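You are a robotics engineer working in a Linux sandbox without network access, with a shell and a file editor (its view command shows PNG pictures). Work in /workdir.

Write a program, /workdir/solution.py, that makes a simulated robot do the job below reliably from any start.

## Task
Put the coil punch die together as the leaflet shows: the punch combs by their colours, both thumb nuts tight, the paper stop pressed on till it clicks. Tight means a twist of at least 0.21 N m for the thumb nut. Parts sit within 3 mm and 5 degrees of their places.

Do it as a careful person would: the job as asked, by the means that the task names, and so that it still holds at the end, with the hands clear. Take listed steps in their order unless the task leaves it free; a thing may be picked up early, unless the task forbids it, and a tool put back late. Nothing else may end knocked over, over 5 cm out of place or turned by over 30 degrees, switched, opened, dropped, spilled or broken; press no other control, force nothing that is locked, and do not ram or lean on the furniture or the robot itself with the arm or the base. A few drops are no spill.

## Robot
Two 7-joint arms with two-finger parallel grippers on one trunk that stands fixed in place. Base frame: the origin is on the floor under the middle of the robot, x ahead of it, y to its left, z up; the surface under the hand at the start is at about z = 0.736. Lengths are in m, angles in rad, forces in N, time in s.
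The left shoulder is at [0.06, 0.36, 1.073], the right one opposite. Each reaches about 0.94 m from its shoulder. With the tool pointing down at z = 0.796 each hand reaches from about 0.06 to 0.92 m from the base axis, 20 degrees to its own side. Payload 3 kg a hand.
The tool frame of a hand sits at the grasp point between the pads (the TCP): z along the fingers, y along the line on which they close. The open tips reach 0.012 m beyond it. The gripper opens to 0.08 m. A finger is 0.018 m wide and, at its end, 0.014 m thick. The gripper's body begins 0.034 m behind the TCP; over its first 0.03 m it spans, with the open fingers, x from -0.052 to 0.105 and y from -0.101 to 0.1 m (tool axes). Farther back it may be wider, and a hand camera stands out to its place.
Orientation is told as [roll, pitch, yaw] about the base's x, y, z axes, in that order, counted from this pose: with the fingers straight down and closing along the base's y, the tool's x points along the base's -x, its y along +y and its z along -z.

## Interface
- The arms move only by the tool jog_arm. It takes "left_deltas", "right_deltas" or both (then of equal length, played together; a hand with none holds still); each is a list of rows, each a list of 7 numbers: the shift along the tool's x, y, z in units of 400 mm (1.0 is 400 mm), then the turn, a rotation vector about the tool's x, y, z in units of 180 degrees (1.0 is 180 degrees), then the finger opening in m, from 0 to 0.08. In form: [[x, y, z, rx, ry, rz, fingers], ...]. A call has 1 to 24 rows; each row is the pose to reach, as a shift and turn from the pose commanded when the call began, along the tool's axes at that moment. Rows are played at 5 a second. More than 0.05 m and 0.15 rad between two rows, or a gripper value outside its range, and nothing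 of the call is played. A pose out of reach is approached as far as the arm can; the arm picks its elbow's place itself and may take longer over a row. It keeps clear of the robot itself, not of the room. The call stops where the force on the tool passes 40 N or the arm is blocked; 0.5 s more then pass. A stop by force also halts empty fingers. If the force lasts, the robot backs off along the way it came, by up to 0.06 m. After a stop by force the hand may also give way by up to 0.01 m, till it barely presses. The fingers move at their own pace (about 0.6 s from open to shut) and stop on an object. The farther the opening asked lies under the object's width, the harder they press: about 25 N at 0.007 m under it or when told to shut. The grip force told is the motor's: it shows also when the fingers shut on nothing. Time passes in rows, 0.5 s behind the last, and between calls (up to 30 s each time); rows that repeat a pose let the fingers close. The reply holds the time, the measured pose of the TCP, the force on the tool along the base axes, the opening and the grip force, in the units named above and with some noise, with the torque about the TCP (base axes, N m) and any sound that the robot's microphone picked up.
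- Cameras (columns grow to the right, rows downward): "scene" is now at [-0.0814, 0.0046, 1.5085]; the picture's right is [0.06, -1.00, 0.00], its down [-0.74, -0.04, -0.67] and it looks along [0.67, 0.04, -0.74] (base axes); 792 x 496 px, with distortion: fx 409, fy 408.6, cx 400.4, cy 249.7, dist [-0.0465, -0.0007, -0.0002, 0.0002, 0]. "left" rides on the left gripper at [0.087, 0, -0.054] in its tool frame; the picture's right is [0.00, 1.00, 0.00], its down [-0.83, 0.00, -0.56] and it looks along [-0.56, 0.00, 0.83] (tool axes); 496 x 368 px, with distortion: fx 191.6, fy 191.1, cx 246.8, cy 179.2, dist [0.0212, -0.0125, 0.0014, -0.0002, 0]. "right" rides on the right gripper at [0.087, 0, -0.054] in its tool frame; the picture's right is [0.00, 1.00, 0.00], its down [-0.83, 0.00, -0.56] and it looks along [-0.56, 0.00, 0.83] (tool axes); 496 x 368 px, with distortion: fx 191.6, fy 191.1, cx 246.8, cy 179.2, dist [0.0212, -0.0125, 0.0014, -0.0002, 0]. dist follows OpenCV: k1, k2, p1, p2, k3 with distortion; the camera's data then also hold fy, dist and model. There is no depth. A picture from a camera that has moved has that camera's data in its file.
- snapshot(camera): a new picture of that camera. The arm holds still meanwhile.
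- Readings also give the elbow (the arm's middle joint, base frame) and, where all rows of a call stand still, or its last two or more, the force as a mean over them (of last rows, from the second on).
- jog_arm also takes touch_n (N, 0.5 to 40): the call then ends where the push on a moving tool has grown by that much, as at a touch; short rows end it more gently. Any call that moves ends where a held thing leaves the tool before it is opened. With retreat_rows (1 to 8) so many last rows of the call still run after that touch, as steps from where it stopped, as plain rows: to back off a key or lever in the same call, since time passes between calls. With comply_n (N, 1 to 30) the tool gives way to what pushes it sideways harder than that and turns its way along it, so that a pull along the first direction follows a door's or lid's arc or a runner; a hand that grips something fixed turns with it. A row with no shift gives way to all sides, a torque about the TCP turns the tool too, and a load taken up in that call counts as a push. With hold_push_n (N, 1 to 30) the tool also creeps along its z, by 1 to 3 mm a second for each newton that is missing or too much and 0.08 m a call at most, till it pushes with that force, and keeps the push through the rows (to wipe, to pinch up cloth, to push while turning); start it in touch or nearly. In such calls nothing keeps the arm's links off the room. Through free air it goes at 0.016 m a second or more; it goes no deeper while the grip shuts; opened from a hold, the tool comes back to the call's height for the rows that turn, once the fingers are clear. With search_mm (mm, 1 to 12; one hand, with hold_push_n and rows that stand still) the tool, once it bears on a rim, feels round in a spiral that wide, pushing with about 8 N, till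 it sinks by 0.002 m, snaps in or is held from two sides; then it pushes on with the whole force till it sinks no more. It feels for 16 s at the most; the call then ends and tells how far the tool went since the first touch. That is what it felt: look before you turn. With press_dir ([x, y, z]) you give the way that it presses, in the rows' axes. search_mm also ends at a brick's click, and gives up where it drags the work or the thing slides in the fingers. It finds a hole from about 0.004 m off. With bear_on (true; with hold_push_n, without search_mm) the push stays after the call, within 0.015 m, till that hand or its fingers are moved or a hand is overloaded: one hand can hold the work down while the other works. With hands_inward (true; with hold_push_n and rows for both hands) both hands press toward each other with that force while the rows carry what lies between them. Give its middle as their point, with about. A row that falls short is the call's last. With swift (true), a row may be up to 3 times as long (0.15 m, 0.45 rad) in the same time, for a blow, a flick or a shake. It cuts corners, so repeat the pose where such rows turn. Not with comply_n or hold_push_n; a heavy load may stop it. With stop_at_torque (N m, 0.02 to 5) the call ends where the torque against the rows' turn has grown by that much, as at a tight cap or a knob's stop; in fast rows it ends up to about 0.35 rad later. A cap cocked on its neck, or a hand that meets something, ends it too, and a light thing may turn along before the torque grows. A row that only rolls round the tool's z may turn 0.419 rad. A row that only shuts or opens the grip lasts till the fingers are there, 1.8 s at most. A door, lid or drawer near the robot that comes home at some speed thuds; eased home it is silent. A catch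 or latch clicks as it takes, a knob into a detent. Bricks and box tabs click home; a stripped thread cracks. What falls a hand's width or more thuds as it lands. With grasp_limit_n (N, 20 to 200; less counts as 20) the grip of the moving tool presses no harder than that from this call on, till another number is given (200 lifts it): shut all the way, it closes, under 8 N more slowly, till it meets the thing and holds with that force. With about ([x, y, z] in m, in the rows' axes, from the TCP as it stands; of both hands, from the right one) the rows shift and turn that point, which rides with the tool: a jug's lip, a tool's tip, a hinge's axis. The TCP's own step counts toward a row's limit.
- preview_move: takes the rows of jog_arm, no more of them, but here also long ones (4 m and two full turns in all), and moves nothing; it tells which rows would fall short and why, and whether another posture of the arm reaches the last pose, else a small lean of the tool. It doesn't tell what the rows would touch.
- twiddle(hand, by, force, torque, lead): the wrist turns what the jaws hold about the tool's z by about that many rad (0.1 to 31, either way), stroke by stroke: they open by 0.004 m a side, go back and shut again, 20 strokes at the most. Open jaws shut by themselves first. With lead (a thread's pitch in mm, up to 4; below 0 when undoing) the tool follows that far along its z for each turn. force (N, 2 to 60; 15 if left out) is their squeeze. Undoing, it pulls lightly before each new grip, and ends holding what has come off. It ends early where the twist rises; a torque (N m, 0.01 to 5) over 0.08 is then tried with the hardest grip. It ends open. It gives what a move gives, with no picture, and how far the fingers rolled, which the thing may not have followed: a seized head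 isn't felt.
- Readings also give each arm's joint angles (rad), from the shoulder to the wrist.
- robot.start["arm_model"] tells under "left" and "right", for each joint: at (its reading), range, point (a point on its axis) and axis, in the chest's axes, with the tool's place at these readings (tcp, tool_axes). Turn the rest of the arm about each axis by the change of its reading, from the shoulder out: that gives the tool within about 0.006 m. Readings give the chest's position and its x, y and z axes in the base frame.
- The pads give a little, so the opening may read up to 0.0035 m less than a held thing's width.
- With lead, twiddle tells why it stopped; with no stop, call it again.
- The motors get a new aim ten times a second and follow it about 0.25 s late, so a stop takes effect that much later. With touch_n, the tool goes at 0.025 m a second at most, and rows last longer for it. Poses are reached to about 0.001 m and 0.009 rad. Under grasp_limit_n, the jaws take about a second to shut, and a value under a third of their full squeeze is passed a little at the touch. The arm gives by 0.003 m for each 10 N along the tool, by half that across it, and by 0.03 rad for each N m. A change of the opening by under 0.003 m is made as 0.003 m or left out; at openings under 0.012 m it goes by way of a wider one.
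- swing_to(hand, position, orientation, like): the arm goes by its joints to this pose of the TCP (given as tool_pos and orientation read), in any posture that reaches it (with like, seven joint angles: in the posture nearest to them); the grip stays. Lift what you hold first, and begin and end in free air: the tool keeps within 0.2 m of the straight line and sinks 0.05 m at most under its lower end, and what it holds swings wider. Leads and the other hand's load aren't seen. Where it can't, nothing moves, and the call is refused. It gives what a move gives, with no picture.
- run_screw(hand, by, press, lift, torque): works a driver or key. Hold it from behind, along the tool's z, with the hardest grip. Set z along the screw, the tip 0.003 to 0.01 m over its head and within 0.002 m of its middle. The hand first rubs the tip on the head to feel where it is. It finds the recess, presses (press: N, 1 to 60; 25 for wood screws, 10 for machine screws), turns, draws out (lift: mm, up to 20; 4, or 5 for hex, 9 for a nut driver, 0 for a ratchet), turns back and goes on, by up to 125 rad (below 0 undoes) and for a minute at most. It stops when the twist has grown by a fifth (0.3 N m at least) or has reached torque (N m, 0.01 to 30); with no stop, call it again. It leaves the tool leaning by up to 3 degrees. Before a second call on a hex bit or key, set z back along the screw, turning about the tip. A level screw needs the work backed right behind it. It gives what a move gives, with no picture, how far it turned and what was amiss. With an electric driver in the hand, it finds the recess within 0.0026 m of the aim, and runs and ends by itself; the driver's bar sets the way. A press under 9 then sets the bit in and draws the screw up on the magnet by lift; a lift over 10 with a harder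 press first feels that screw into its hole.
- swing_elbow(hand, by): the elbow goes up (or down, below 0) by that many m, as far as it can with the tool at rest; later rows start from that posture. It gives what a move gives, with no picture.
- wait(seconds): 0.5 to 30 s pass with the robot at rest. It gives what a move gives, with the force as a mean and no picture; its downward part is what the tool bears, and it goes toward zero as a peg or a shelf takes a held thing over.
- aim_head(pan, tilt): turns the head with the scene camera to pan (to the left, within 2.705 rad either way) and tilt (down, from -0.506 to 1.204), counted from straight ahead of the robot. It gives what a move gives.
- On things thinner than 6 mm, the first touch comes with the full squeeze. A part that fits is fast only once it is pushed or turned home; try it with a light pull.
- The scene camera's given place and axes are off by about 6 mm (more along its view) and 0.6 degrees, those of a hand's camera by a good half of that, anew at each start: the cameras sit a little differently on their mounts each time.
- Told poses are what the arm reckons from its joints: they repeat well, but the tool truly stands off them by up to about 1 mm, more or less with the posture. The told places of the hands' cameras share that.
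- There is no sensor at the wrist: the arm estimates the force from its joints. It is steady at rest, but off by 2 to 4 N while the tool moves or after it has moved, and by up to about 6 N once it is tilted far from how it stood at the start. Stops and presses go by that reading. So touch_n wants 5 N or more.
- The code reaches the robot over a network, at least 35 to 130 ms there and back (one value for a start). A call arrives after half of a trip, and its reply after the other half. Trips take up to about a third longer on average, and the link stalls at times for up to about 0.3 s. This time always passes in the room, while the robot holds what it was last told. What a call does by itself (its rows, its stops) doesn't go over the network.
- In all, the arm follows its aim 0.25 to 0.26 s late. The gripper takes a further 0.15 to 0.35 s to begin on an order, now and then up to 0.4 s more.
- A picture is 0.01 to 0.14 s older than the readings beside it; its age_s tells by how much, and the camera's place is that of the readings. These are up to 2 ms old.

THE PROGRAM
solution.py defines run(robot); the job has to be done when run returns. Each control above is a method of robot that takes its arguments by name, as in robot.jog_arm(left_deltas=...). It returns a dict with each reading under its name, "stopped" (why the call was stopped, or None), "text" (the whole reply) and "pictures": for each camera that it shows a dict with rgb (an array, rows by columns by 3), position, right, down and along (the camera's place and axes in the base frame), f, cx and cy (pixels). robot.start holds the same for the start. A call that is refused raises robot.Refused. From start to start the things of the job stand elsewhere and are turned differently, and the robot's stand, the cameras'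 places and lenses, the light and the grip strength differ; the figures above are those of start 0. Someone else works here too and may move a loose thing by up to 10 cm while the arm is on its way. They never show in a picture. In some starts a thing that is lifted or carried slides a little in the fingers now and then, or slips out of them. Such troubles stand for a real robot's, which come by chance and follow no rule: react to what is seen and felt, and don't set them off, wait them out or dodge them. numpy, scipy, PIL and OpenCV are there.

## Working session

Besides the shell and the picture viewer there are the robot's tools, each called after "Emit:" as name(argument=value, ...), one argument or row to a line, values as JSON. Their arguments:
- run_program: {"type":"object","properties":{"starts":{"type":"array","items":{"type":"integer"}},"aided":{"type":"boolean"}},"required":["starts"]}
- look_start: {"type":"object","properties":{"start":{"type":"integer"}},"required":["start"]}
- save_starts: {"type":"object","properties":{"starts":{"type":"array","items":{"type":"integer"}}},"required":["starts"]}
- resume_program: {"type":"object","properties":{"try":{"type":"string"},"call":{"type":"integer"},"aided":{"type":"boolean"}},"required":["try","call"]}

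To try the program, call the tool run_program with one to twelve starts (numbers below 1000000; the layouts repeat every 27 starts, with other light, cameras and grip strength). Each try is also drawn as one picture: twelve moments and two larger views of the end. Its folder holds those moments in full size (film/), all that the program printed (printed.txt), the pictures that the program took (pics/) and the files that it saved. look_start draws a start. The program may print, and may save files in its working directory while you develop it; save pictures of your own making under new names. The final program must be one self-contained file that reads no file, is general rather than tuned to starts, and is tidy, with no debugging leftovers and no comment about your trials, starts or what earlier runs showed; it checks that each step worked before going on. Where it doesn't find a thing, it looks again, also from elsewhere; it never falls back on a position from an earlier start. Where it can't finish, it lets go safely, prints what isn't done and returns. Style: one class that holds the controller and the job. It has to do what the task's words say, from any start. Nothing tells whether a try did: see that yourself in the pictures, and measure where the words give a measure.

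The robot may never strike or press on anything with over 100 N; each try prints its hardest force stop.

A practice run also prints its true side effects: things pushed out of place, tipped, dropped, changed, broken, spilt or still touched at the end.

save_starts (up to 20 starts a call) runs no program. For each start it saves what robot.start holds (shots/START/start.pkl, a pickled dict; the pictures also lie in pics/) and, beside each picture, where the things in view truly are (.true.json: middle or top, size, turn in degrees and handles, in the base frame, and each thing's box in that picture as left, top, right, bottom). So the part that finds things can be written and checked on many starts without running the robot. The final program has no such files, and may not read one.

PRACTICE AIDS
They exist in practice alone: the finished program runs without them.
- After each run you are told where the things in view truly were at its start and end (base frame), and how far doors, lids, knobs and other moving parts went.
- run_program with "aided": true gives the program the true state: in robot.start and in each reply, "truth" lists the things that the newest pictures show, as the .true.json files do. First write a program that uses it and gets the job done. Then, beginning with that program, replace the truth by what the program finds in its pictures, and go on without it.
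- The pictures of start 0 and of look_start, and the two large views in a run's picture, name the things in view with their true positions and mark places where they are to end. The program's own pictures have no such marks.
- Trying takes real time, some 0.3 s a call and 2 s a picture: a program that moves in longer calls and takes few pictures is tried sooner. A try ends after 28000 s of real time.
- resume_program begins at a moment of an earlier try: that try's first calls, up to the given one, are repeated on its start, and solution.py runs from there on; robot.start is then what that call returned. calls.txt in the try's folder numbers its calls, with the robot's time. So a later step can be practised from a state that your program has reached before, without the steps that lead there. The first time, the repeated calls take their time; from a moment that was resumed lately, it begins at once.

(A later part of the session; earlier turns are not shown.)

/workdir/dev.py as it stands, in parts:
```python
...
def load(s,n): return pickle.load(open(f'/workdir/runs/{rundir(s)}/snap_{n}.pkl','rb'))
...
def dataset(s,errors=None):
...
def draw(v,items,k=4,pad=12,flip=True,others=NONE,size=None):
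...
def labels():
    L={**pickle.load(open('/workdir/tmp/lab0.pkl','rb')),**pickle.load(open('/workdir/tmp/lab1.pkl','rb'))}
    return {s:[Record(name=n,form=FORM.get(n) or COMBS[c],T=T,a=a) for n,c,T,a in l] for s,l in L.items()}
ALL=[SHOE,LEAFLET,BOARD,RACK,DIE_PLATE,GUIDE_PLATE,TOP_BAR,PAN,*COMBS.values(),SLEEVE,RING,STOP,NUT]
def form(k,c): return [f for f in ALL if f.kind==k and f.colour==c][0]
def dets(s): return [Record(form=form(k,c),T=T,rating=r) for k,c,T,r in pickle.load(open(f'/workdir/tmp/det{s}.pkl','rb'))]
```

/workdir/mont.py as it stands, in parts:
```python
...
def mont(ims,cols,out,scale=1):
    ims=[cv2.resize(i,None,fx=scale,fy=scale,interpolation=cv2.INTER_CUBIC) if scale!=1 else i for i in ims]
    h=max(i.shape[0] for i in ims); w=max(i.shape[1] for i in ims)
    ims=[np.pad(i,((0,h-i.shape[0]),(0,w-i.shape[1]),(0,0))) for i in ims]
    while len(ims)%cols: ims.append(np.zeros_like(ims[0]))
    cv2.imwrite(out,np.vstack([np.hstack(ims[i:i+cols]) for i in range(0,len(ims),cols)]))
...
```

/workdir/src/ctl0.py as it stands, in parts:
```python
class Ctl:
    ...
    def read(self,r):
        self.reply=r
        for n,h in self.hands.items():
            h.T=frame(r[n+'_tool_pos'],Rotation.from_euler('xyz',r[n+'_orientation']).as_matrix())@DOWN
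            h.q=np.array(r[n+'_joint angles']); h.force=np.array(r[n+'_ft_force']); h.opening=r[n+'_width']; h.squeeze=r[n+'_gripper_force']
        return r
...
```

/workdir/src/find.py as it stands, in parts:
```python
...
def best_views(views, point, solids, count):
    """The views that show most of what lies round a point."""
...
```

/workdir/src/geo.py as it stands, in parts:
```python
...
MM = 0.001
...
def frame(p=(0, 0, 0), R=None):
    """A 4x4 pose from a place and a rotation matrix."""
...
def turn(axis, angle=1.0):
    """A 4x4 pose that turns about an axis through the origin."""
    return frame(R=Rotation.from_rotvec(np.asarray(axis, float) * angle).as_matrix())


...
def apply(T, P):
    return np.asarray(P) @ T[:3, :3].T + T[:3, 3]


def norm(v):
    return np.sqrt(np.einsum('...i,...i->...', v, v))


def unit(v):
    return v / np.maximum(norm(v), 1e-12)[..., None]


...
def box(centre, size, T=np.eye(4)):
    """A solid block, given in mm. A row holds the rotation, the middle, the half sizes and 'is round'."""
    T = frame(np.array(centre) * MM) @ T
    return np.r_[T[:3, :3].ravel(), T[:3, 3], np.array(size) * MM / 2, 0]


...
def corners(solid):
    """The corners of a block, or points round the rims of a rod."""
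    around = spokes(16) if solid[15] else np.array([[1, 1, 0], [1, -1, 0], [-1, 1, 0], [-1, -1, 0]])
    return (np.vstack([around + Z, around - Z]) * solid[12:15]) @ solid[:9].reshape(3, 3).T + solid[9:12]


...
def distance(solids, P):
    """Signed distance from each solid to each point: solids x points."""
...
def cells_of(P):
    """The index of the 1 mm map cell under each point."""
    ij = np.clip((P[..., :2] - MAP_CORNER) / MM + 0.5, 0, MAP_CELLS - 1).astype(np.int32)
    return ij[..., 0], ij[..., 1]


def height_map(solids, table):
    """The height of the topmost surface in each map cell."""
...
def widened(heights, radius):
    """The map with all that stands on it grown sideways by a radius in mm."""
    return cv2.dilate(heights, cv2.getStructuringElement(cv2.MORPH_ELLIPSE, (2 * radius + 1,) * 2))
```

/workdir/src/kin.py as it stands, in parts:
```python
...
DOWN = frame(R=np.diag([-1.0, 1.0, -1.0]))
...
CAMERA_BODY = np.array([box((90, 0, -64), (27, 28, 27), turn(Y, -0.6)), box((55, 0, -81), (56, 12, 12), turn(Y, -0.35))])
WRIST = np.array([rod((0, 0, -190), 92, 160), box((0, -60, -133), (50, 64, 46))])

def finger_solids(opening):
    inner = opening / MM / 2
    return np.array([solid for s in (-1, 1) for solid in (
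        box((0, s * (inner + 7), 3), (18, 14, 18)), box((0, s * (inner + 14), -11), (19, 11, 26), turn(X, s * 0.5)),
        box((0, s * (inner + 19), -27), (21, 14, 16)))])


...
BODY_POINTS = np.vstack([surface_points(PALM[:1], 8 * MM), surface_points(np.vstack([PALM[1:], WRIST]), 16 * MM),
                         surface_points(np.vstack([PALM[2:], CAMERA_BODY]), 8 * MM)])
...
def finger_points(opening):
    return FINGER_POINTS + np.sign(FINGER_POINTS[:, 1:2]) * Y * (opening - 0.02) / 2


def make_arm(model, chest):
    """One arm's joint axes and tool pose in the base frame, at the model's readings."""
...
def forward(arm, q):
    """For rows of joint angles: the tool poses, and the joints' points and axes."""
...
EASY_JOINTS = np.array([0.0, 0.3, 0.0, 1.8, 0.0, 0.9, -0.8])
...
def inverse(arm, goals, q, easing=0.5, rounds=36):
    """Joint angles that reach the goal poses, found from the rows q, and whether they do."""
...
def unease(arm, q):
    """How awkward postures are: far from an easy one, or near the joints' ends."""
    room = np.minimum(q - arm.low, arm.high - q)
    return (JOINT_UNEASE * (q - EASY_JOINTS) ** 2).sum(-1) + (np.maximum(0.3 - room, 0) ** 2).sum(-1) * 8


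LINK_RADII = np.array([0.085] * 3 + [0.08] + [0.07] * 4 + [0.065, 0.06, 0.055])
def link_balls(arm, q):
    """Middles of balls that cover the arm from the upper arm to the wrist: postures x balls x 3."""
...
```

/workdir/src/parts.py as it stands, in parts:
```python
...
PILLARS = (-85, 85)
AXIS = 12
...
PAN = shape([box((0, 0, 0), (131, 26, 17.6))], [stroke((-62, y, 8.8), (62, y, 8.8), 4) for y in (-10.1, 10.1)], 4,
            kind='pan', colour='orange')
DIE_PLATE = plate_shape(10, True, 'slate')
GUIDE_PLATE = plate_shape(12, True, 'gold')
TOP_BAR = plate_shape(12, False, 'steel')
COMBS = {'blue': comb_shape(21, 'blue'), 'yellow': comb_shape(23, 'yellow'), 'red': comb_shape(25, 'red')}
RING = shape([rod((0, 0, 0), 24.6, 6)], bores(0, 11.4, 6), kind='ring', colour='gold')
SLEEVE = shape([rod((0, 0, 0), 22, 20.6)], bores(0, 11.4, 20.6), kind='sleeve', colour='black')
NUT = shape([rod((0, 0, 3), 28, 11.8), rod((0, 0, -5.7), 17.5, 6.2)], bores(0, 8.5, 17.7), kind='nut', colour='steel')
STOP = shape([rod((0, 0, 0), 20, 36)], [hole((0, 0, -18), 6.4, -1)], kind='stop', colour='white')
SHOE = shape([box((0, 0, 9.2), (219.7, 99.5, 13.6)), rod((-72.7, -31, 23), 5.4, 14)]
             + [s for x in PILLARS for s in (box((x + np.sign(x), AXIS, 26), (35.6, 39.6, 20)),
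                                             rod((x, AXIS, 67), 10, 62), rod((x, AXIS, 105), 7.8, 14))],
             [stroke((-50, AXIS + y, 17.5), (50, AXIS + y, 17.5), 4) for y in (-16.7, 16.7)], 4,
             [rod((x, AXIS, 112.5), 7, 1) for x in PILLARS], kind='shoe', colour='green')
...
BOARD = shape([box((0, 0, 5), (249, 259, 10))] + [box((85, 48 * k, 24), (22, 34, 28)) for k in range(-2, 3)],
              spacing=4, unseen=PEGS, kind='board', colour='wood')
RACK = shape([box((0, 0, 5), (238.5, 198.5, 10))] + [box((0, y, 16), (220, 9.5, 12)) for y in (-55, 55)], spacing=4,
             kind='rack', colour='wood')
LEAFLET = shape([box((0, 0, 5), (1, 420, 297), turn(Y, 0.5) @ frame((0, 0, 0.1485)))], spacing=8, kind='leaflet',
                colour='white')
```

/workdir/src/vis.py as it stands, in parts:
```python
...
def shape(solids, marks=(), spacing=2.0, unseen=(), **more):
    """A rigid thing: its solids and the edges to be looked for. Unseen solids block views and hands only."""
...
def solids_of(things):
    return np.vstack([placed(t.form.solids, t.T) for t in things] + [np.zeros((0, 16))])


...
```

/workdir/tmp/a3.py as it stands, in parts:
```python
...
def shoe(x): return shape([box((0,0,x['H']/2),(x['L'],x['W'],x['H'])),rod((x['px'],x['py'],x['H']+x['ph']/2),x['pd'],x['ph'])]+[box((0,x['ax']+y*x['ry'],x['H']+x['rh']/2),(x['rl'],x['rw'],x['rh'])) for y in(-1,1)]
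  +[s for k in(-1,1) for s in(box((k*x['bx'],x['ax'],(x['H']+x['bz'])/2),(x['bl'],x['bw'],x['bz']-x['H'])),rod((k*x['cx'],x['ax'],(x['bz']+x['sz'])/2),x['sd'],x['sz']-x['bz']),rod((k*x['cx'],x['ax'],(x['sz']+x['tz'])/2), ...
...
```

View /workdir/tmp/a.png

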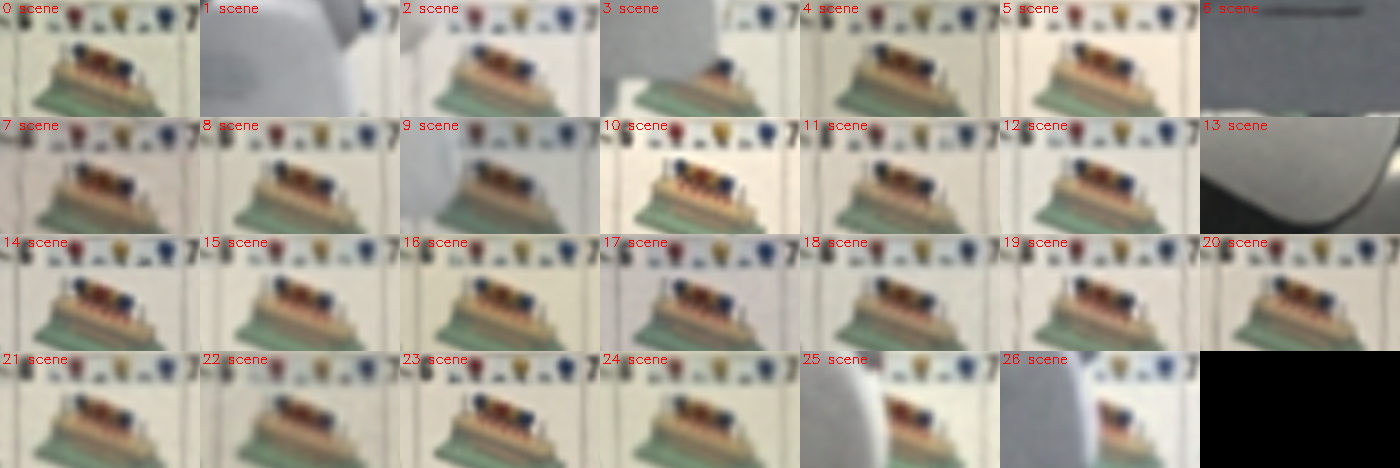

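```bash
cd /workdir
cat > src/plan.py <<'E'


# ---------------------------------------------------------------- planning: holds, postures and paths

PAD_MIDDLE, PAD_HALF = 3 * MM, 9 * MM
PAD_CORNERS = np.vstack([corners(s) for s in finger_solids(0.02)[::3]])


def ground_of(things, table):
    """What the arms must keep clear of: height maps by their sideways margin in mm, and the tall solids."""
    solids = solids_of(things)
    heights = height_map(solids, table)
    tall = [corners(s)[:, 2].max() > table + 0.06 for s in solids]
    return Record(table=table, tall=solids[tall], heights=heights, maps={r: widened(heights, r) for r in (1, 4, 14)})


def room(heights, poses, points):
    """For each pose, how far the lowest of the points that ride on it lies above the map."""
    gaps, points = np.empty(len(poses), np.float32), np.float32(points)
    chunk = 300000 // len(points)
    for k in range(0, len(poses), chunk):
        T = np.float32(poses[k:k + chunk])
        P = points @ T[:, :3, :3].transpose(0, 2, 1) + T[:, None, :3, 3]
        gaps[k:k + chunk] = (P[..., 2] - heights[cells_of(P)]).min(1)
    return gaps


def raised(T, height):
    return frame(Z * height) @ T


def levelled(form, T):
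    """The same pose of a round thing, spun about its own axis so that its y is level."""
    across = np.cross(Z, T[:3, 2])
    if not form.solids[0, 15] or norm(across) < 0.02:
        return T
    return frame(T[:3, 3], np.c_[np.cross(unit(across), T[:3, 2]), unit(across), T[:3, 2]])


def symmetries(form):
    """The turns that leave a shape as it is."""
    count = 24 if form.solids[0, 15] else 2
    flips = (0, np.pi) if form.kind in ('ring', 'sleeve') else (0,)
    return np.array([turn(Z, k * 2 * np.pi / count) @ turn(Y, flip) for flip in flips for k in range(count)])


def holds_of(form):
    """The ways to hold a shape: tool poses in its axes, the widths held, how poor each is, and its family."""
    body, rows = form.solids[0], []
    long = form.radius > 0.05
    leans = np.radians(np.arange(-60, 61, 5) if long else np.arange(-100, 101, 10))
    for family, (across, lean) in enumerate(itertools.product((1, 0) if form.kind == 'comb' else (1,), leans)):
        half_u, half_w = (0 if body[15] else body[13 - across]), body[14]
        face = np.stack(np.meshgrid(np.arange(-half_u, half_u + 1e-6, MM), 0, np.arange(-half_w, half_w, MM) + MM / 2),
                        -1).reshape(-1, 3)
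        tool = turn(Y, lean) @ DOWN
        for u, w in itertools.product(np.array((-16, -8, 0, 8, 16) if long else (-6, -3, 0, 3, 6)) * MM,
                                      half_w + np.arange(5.5 * MM, -half_w - 4 * MM, -1.5 * MM)):
            on_pad = (face - [u, 0, w]) @ tool[:3, :3]
            touch = np.clip((PAD_HALF - np.abs(on_pad).max(1)) / (3 * MM), 0, 1)
            extent = touch.sum() if body[15] else np.sqrt(touch.sum())
            if extent < (1.9 if form.kind == 'ring' else 4.5):
                continue
            pose = (frame(body[9:12]) @ turn(Z, (1 - across) * np.pi / 2) @ frame([u, 0, w]) @ tool
                    @ frame(-PAD_MIDDLE * Z))
            lopsided = abs(touch @ face[:, 0]) / touch.sum()
            cost = (2 if form.kind == 'ring' else 8) / extent + lopsided / (16 * MM) + abs(u) / (30 * MM)
            if not long or distance(form.solids, apply(pose, BODY_POINTS[::3])).min() > 6 * MM:
                rows.append((pose, 2 * body[12 + across], cost + 0.4 * (1 - across), family))
    return Record(**dict(zip(('poses', 'widths', 'costs', 'families'), map(np.array, zip(*rows)))))


def postures(arm, ground, poses, start=None):
    """The easiest posture for each tool pose that keeps the links clear, and its cost (infinite without one)."""
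    q, cost = np.zeros((len(poses), 7)), np.full(len(poses), np.inf)
    wrists = poses[:, :3, 3] - 0.207 * poses[:, :3, 2]
    near = np.flatnonzero(norm(wrists - arm.points[1]) < 0.83)
    seeds = [(0, 0), (0.8, -1.2), (-0.8, 1.2)]
    for seed in ([] if start is None else [start]) + [EASY_JOINTS + [0, 0, a, 0, b, 0, 0] for a, b in seeds]:
        if not len(near):
            break
        rows = np.tile(seed, (len(near), 1))
        if seed is not start:
            rest = forward(arm, rows[:1])[0][0, :3, :3].T @ poses[near, :3, :3]
            roll = seed[6] + np.arctan2(rest[:, 1, 0] - rest[:, 0, 1], rest[:, 0, 0] + rest[:, 1, 1])
            rows[:, 6] = np.clip((roll + np.pi) % (2 * np.pi) - np.pi, arm.low[6], arm.high[6])
        found, reached = inverse(arm, poses[near], rows)
        costs = np.where(reached & (link_room(arm, ground, found) > 0), unease(arm, found), np.inf)
        better = costs < cost[near]
        q[near[better]], cost[near[better]] = found[better], costs[better]
        near = near[cost[near] > 0.8]
    return q, cost


def link_room(arm, ground, q):
    """How far the arm's links stay from the table, from tall things and from the robot's trunk."""
    balls = link_balls(arm, q)
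    tall = distance(np.vstack([ground.tall, TRUNK]), balls.reshape(-1, 3)).min(0).reshape(len(q), -1)
    return (np.minimum(balls[..., 2] - ground.table - 0.03, tall - 0.01) - LINK_RADII).min(1)


def hand_costs(ground, poses, widths, spare, drop):
    """How cramped the hand is at each pose (infinite where it can't be), and by how much it must stay higher.

    The fingers need room to open by spare; a thing may be let go up to drop above its place.
    """
    cost, lift = np.full(len(poses), np.inf), np.zeros(len(poses))
    pointing = (poses[:, 2, 2] < 0.2) & (np.abs(poses[:, 2, 1]) < 0.5)
    for width in np.unique(widths):
        left = np.flatnonzero(pointing & (widths == width))
        opened = finger_points(width + spare)
        tips = PAD_CORNERS + np.sign(PAD_CORNERS[:, 1:2]) * Y * (width - 0.02) / 2
        for margin, points, gap in ((1, tips, 0.8), (4, BODY_POINTS[::9], 3), (1, finger_points(width), 0.8),
                                    (1, opened, 0.8), (4, BODY_POINTS, 3)):
            lift[left] = np.maximum(lift[left], gap * MM - room(ground.maps[margin], poses[left], points))
            left = left[lift[left] <= drop]
        near_fingers = room(ground.maps[4], poses[left], opened[::2]) + lift[left] < 0
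        near_body = room(ground.maps[14], poses[left], BODY_POINTS[::4]) + lift[left] < 8 * MM
        cost[left] = (0.5 * near_fingers + 0.3 * near_body + 0.7 * lift[left] / (drop + MM)
                      + 0.5 * (1 + poses[left, 2, 2]) + 2 * np.abs(poses[left, 2, 1]))
    return cost, lift


def hold_options(hands, ground, form, holds, T, spare, drop=0.0):
    """For each hand and each hold of a thing at pose T: the cost, the tool's pose and the arm's posture."""
    poses = (levelled(form, T) @ symmetries(form))[:, None] @ holds.poses
    count = poses.shape[:2]
    cramped, lift = (a.reshape(count) for a in hand_costs(ground, poses.reshape(-1, 4, 4),
                                                          np.tile(holds.widths, count[0]), spare, drop))
    poses[..., 2, 3] += lift
    turns, which = np.nonzero(np.isfinite(cramped))
    _, first, group = np.unique(turns * 1000 + holds.families[which], return_index=True, return_inverse=True)
    options = {}
    for hand in hands:
        q, awkward = postures(hand.arm, ground, poses[turns[first], which[first]])
        cost, rows = np.full(count, np.inf), np.zeros(count + (7,))
        cost[turns, which], rows[turns, which] = cramped[turns, which] + 0.35 * awkward[group], q[group]
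        best = cost.argmin(0), np.arange(count[1])
        options[hand.name] = Record(costs=cost[best], poses=poses[best], postures=rows[best], lifts=lift[best])
    return options


def best_transfer(hands, holds, source, target):
    """The cheapest way for one hand to take a thing at the source and leave it at the target, or None."""
    totals = np.array([holds.costs + source[h.name].costs + target[h.name].costs for h in hands])
    i, k = np.unravel_index(totals.argmin(), totals.shape)
    if not np.isfinite(totals[i, k]):
        return None
    start, end = source[hands[i].name], target[hands[i].name]
    return Record(hand=hands[i], cost=totals[i, k], width=holds.widths[k], hold=holds.poses[k], take=start.poses[k],
                  take_posture=start.postures[k], leave=end.poses[k], leave_posture=end.postures[k], drop=end.lifts[k])
E
python - <<'E'
import re
p='/workdir/src/kin.py'; s=open(p).read()
s=s.replace("WRIST = np.array(","TRUNK = box((-20, 0, 900), (300, 420, 1500))\nWRIST = np.array(")
open(p,'w').write(s)
p='/workdir/src/geo.py'; s=open(p).read()
s=s.replace('''    return cv2.dilate(heights, cv2.getStructuringElement(cv2.MORPH_ELLIPSE, (2 * radius + 1,) * 2))''','''    outline = cv2.MORPH_ELLIPSE if radius < 6 else cv2.MORPH_RECT
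    return cv2.dilate(heights, cv2.getStructuringElement(outline, (2 * radius + 1,) * 2))''')
open(p,'w').write(s)
E
cat >> src/parts.py <<'E'


def seat(name, form, x, z, y=AXIS):
    return Record(name=name, form=form, T=frame(np.array([x, y, z]) * MM))


STEPS = [[seat('chip pan', PAN, 0, 25)], [seat('die plate', DIE_PLATE, 0, 41)],
         [seat('spacer ring', RING, x, 49) for x in PILLARS], [seat('guide plate', GUIDE_PLATE, 0, 58)],
         [seat(f'{colour} comb', COMBS[colour], 24.8 * k, 74)
          for k, colour in enumerate(('blue', 'yellow', 'red', 'yellow', 'blue'), -2)],
         [seat('sleeve', SLEEVE, x, 74.5) for x in PILLARS], [seat('top bar', TOP_BAR, 0, 91)],
         [seat('thumb nut', NUT, x, 106) for x in PILLARS], [seat('paper stop', STOP, -72.7, 34, -31)]]
DROPS = {'ring': 30 * MM, 'sleeve': 12 * MM, 'comb': 12 * MM, 'pan': 1 * MM}
E
cat > tmp/p1.py <<'E'
exec(open('/workdir/dev.py').read())
big=pickle.load(open('tmp/big.pkl','rb')); L=labels()
t0=time.time(); H={id(f):holds_of(f) for f in ALL[4:]}
print('holds %.1fs'%(time.time()-t0),[len(h.costs) for h in H.values()])
def world(s):
    st=pickle.load(open(f'/workdir/shots/{s}/start.pkl','rb')); chest=frame(st['chest position'],np.array(st['chest axes']).T)
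    hands=[Record(name=n,arm=make_arm(st['arm_model'][n],chest)) for n in('left','right')]
    D=dets(s); T=big[s]['T']
    fix=[Record(form=f,T=T[f.kind]) for f in(SHOE,BOARD,RACK)]+[t for t in D if t.form is LEAFLET]
    parts=[Record(form=l.form,T=l.T) for l in L[s]]+[t for t in D if t.form is STOP and t.rating>.5]
    for t in parts:
        if t.form.kind=='plate' and t.T[2,2]<0: t.T=t.T@turn(X,np.pi)
    return hands,fix,parts,T['shoe'][2,3]
if __name__=='__main__':
  S=[int(a) for a in sys.argv[2:]] or range(27)
  for s in S[int(sys.argv[1])::2]:
    hands,fix,parts,z=world(s); shoe=fix[0]; line=''; t0=time.time()
    for step in STEPS:
      for st in step:
        c=[t for t in parts if t.form is st.form]
        if not c: continue
        t=c[0]; parts=[p for p in parts if p is not t]; g=ground_of(fix+parts,z); h=H[id(t.form)]
        a=hold_options(hands,g,t.form,h,t.T,8*MM); b=hold_options(hands,g,t.form,h,shoe.T@st.T,4*MM,DROPS.get(t.form.kind,0))
        p=best_transfer(hands,h,a,b)
        if p is None: line+=' [%s a%s b%s]'%(t.form.kind,*[''.join(n[0] for n in o if np.isfinite(o[n].costs).any()) for o in(a,b)])
        else: line+=' %s%s%.1f'%(t.form.kind[:2],p.hand.name[0].upper(),p.cost)
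        fix.append(Record(form=t.form,T=shoe.T@st.T))
    print(s,'%.0fs'%(time.time()-t0),'(%.2f %.2f %.0f)'%(*shoe.T[:2,3],np.degrees(np.arctan2(shoe.T[1,0],shoe.T[0,0]))),line,flush=True)
E
export OMP_NUM_THREADS=1; (python tmp/p1.py 0 > tmp/o0.txt 2>&1 & python tmp/p1.py 1 > tmp/o1.txt 2>&1; wait); cat tmp/o0.txt tmp/o1.txt | sort -n
```

```text
0 14s (0.64 -0.03 -2)  paL2.0 plL1.2 riR1.4 riR1.6 plL1.1 [comb a blr] coR0.7 coR2.9 [comb a blr] [comb ar blr] slR0.7 slR0.8 plL0.8 nuR0.7 nuR0.7 stR2.4
holds 1.4s [659, 710, 710, 1118, 2724, 2724, 2724, 1248, 877, 1743, 915]
holds 1.4s [659, 710, 710, 1118, 2724, 2724, 2724, 1248, 877, 1743, 915]
1 15s (0.72 0.13 152)  paL2.0 plL1.2 riL1.6 riR0.9 plL0.8 [comb a blr] [comb a blr] coR2.2 coR2.2 coL1.5 slR1.8 slL0.9 plL0.7 nuR0.8 nuR1.0 [stop ar bl]
2 15s (0.74 0.17 -124)  paL2.0 plL1.2 riL1.1 [ring ar blr] plL0.8 [comb a bl] [comb a blr] [comb a blr] [comb ar blr] [comb a blr] slL2.1 slL0.7 plL0.7 nuL1.7 nuR0.8 stL1.2
3 16s (0.58 0.06 164)  paL2.1 plL1.2 riR1.2 riR2.2 [plate a blr] coR0.7 [comb a blr] coR0.7 coR0.7 coR0.7 slL0.7 slR0.8 [plate a blr] nuR0.7 nuR0.9 [stop ar bl]
4 15s (0.60 0.18 99)  paL2.0 plL1.2 riL1.7 [ring ar blr] plL3.3 coL1.5 coR4.9 [comb ar blr] [comb alr blr] [comb ar blr] slL0.7 slL0.7 [plate a blr] nuR0.8 nuR1.6 [stop ar blr]
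5 16s (0.72 0.01 95)  paR2.4 plL1.2 riR1.5 riR1.1 plL0.9 coR0.6 coR0.6 [comb a blr] coR0.6 [comb a blr] slR0.7 slR0.7 plL1.1 nuR0.7 nuR0.8 [stop ar br]
6 14s (0.78 -0.05 -9)  paL2.2 plL1.3 riR1.0 riR1.4 plL1.1 coR1.1 [comb a blr] [comb a blr] coR1.1 coR3.7 slR1.5 slR0.7 [plate a blr] nuR0.7 nuR0.8
7 17s (0.61 0.07 -172)  paL2.8 plL1.2 riR1.4 riR1.3 plL0.7 coR0.7 coR0.7 coR0.7 coR0.7 coR0.7 slL0.7 slR0.7 plL0.7 nuR0.8 nuR0.8 [stop ar bl]
8 16s (0.71 0.08 129)  paL2.2 plL1.2 riR1.5 riR2.0 plL0.8 coR0.7 coR0.7 coR3.6 [comb a blr] coR4.6 slR0.7 slR0.8 plL0.8 nuR0.7 nuR1.0 [stop ar bl]
9 14s (0.69 0.11 -93)  paL3.0 plL1.2 [ring ar blr] riR1.5 plL1.0 coR1.9 [comb ar blr] [comb a blr] coR1.0 [comb a blr] slR1.4 slR1.3 plL0.7 nuR1.6 nuR0.7 [stop ar bl]
10 16s (0.65 0.11 117)  paL2.7 plL1.2 riR1.4 [ring ar blr] plL2.5 coL1.8 coR0.7 coR1.3 coR1.5 coR1.5 slL0.7 slR1.1 plL0.8 nuR0.7 nuR1.3 [stop ar bl]
11 16s (0.66 0.11 -86)  paL2.0 plL1.2 riL0.9 [ring a blr] plL0.7 coL0.7 coR2.3 [comb a blr] coR1.1 coR1.1 slR1.5 slL0.7 plL0.6 nuR1.7 nuR0.7 stR2.5
12 15s (0.63 0.24 -159)  paL2.1 plL1.2 riL1.1 riL0.8 plL0.7 [comb al bl] coL2.9 coR3.2 [comb ar blr] coL1.6 slL1.1 slL0.7 plL1.1 nuL0.8 nuR1.3 [stop alr bl]
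13 15s (0.65 0.09 18)  paL2.4 plL1.2 riR1.5 [ring ar blr] plL0.7 coL1.1 coR3.6 coR2.1 coR2.0 [comb a blr] slR1.3 slR2.3 plL0.7 nuR0.8 nuR0.9 stR0.8
14 18s (0.64 0.14 -102)  paL2.0 plL1.2 [ring ar blr] riR1.2 plL0.7 [comb a blr] coR1.7 coR5.2 coR1.0 [comb a blr] slL0.7 slL0.7 plL0.7 nuL0.8 nuR1.0 stL2.2
15 16s (0.68 0.16 6)  paL2.0 plL1.2 riL1.3 riL1.2 plL3.1 [comb a blr] coL0.8 [comb ar blr] coR2.4 coL1.2 slL0.7 slL0.7 plL0.7 nuR1.0 nuR1.7 [stop alr blr]
16 18s (0.63 0.19 -59)  paL2.0 plL1.2 riL1.0 riR1.0 plL0.8 coL0.6 [comb a blr] [comb ar blr] coR1.6 [comb a blr] slL0.6 slL0.7 plL0.8 nuL1.1 nuR1.3 [stop ar bl]
17 16s (0.67 0.08 -151)  paR2.4 plL1.2 [ring ar blr] riR0.9 [plate a blr] coR1.1 [comb a blr] coR2.8 coR0.7 coR0.7 slR1.8 slR0.7 plL0.7 nuR0.8 nuR0.7 [stop ar bl]
18 13s (0.76 0.26 100)  paL2.1 [plate a bl] riL1.2 riL1.8 plL0.7 [comb a bl] coL1.1 [comb ar bl] [comb ar bl] [comb a bl] slR2.4 slL0.7 plL0.7 nuL0.8 [nut ar bl] [stop ar bl]
19 16s (0.54 0.17 78)  paL2.1 plL1.2 riR1.7 [ring ar blr] plL0.7 coL0.7 [comb a blr] coR1.4 coR1.9 [comb a blr] slL0.7 slL0.7 plL0.7 nuR0.9 nuR1.5 stR0.9
20 15s (0.69 0.27 -2)  paL2.0 plL1.1 riL1.4 riL1.2 plL0.7 coL2.8 [comb ar bl] [comb ar bl] [comb ar bl] [comb ar bl] slL0.6 slL0.7 plL0.7 nuR2.3 [nut ar bl] stR1.6
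21 15s (0.67 0.10 16)  paL2.2 plL1.2 riR2.7 [ring ar blr] plL0.9 coR2.3 coR4.0 [comb ar blr] [comb ar blr] coR3.2 slR0.8 slR1.1 plL0.7 nuR0.8 nuR1.0 stR2.3
22 14s (0.73 0.16 -86)  paL2.0 plL1.2 riL1.0 riR1.4 plL1.0 [comb alr bl] coL1.1 coR1.9 coR1.3 [comb a blr] slL1.1 slL0.7 plL0.7 nuL0.8 nuR0.8
23 17s (0.60 0.03 -88)  paR2.4 plL1.2 riR1.7 riR0.8 plL1.0 coR0.6 coR1.3 coR0.6 coR0.6 coR0.6 slR0.8 slR0.7 plL0.8 nuR0.8 nuR0.7 stR2.6
24 14s (0.67 0.10 -94)  paL2.0 plL1.2 [ring ar blr] riR0.9 plL0.9 coL0.7 [comb a blr] coR4.5 coR0.9 coR0.6 slL0.6 slR0.7 plL0.8 nuR1.4 nuR1.0 [stop ar blr]
25 15s (0.78 0.12 88)  paL2.0 plL1.2 riR1.5 [ring ar bl] plL0.7 coL1.3 [comb ar blr] coR1.5 coR2.9 [comb ar bl] slR0.8 [sleeve ar bl] plL0.7 nuR0.8 [nut ar blr] [stop alr b]
26 15s (0.64 -0.00 -157)  paL2.1 plL1.2 riR1.3 riR0.8 plL0.7 coR0.7 coR0.7 coR0.6 [comb a blr] coR0.6 slR0.7 slR0.7 plL0.8 nuR0.7 nuR0.7 [stop ar bl]
```

```bash
cd /workdir; export OMP_NUM_THREADS=1; cat > tmp/p2.py <<'E'
__name__='x'; exec(open('tmp/p1.py').read())
ims=[]
for s in range(27):
    hands,fix,parts,z=world(s); V=None
    parts=[p for p in parts if p.form.kind not in('plate','pan','ring') ]
    for t in parts:
        if t.form.kind!='comb': continue
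        g=ground_of(fix+[p for p in parts if p is not t],z); h=H[id(t.form)]
        a=hold_options(hands,g,t.form,h,t.T,8*MM)
        if any(np.isfinite(o.costs).any() for o in a.values()): continue
        if V is None: V,_=dataset(s,big[s]['E'])
        vs=best_views(list(V.values()),t.T[:3,3],solids_of(fix),4)
        v=max(vs,key=lambda v:unit(v.T[:3,3]-t.T[:3,3])[2])
        im=cv2.resize(draw(v,[(t.form,t.T)],size=150,pad=16),(150,150))
        B=inv(fix[1].T)@t.T
        ims.append(cv2.putText(im,'%d %.0f,%.0f,%.0f'%(s,*B[:3,3]*1000),(2,12),0,.42,(0,255,0)))
print(len(ims)); mont(ims,9,'tmp/a.png')
E
python tmp/p2.py
```

```text
holds 1.4s [659, 710, 710, 1118, 2724, 2724, 2724, 1248, 877, 1743, 915]
32
```

View /workdir/tmp/a.png

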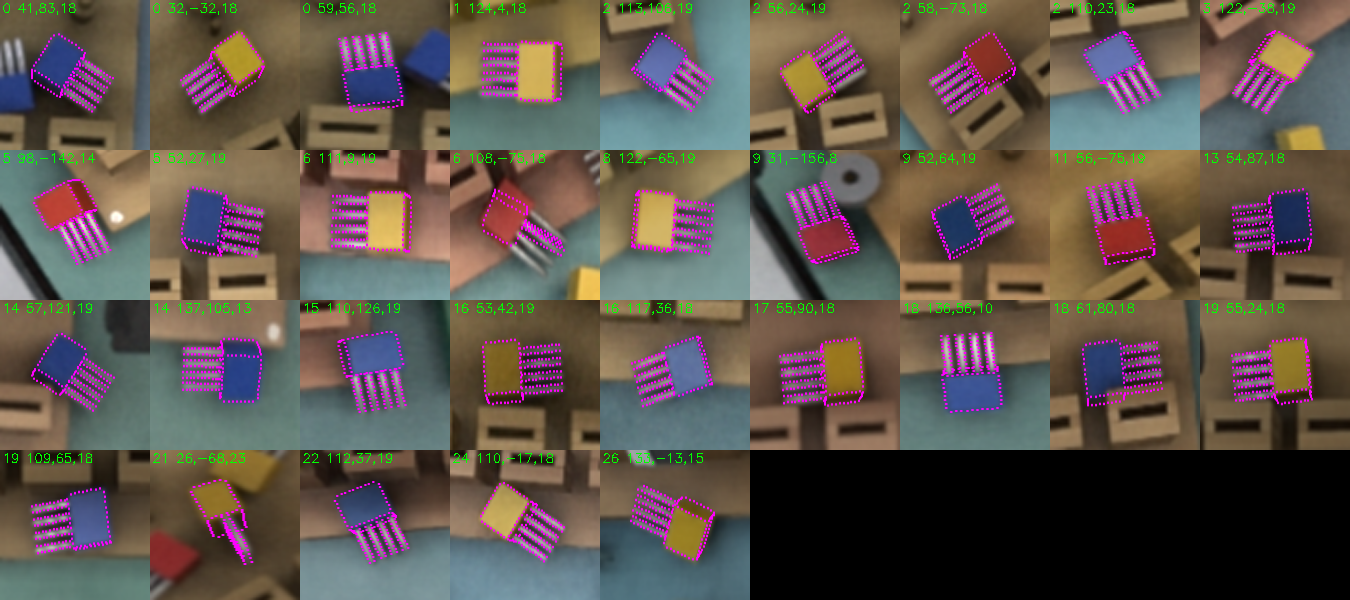

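```bash
cd /workdir; export OMP_NUM_THREADS=1; python - <<'E'
p='/workdir/src/plan.py'; s=open(p).read()
a=s.index('def holds_of'); b=s.index('def postures')
s=s[:a]+'''def faces_of(form):
    """Where the jaws can close on a shape: a frame whose y is the closing line, the width, the half sizes of the
    face that the pads meet (along x and z), and a penalty."""
    body = form.solids[0]
    half, middle = body[12:15], frame(body[9:12])
    faces = [(middle, 2 * half[1], 0 if body[15] else half[0], half[2], 0)]
    if form.kind == 'comb':
        top, tip, across = half[2], form.hull[:, 2].min(), turn(Z, np.pi / 2)
        faces += [(across, 2 * half[0], half[1], half[2], 0.4),
                  (frame(Z * (tip - top) / 2) @ across, 21.5 * MM, 0, (-tip - top) / 2, 3)]
        faces += [(frame(Z * (top + tip) / 2) @ turn(X, a) @ turn(Y, np.pi / 2), top - tip, 0, 4 * MM, 2)
                  for a in (-np.pi / 2, np.pi / 2)]
    return faces


def holds_of(form):
    """The ways to hold a shape: tool poses in its axes, the widths held, how poor each is, and its family."""
    long, rows = form.radius > 0.05, []
    leans = np.arange(-60, 61, 5) if long else np.arange(*(-100, 101) if form.kind in REVERSIBLE else (-180, 180), 10)
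    for family, (face, lean) in enumerate(itertools.product(faces_of(form), np.radians(leans))):
        origin, width, half_u, half_w, penalty = face
        spots = np.stack(np.meshgrid(np.arange(-half_u, half_u + 1e-6, MM), 0, np.arange(MM / 2 - half_w, half_w, MM)),
                         -1).reshape(-1, 3)
        tool = turn(Y, lean) @ DOWN
        for u, w in itertools.product(np.arange(-3, 4) * (6 if long else 3) * MM,
                                      np.arange(half_w + 5.5 * MM, -half_w - 5 * MM, -1.5 * MM)):
            if np.array([u, 0, w]) @ tool[:3, 2] > 3 * MM:
                continue
            touch = np.clip((PAD_HALF - np.abs((spots - [u, 0, w]) @ tool[:3, :3]).max(1)) / (3 * MM), 0, 1)
            extent = np.sqrt(touch.sum()) if half_u else touch.sum() * (3 if form is RING else 1)
            pose = origin @ frame([u, 0, w]) @ tool @ frame(-PAD_MIDDLE * Z)
            if extent > 4.5 and distance(form.solids, apply(pose, BODY_POINTS[::5])).min() > 6 * MM:
                lopsided = abs(touch @ spots[:, 0]) / touch.sum()
                rows.append((pose, width, penalty + 8 / extent + (2 * lopsided + abs(u)) / (30 * MM), family))
    return Record(**dict(zip(('poses', 'widths', 'costs', 'families'), map(np.array, zip(*rows)))))


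'''+s[b:]
s=s.replace("if form.kind in ('ring', 'sleeve') else (0,)","if form.kind in REVERSIBLE else (0,)").replace("PAD_CORNERS = ","REVERSIBLE = ('ring', 'sleeve')\nPAD_CORNERS = ")
open(p,'w').write(s)
E
sed -i 's/t.T,8\*MM/t.T,4*MM/' tmp/p2.py tmp/p1.py; python tmp/p2.py
```

```text
holds 4.2s [921, 959, 959, 1427, 10760, 10778, 10790, 1237, 854, 3086, 1428]
4
```

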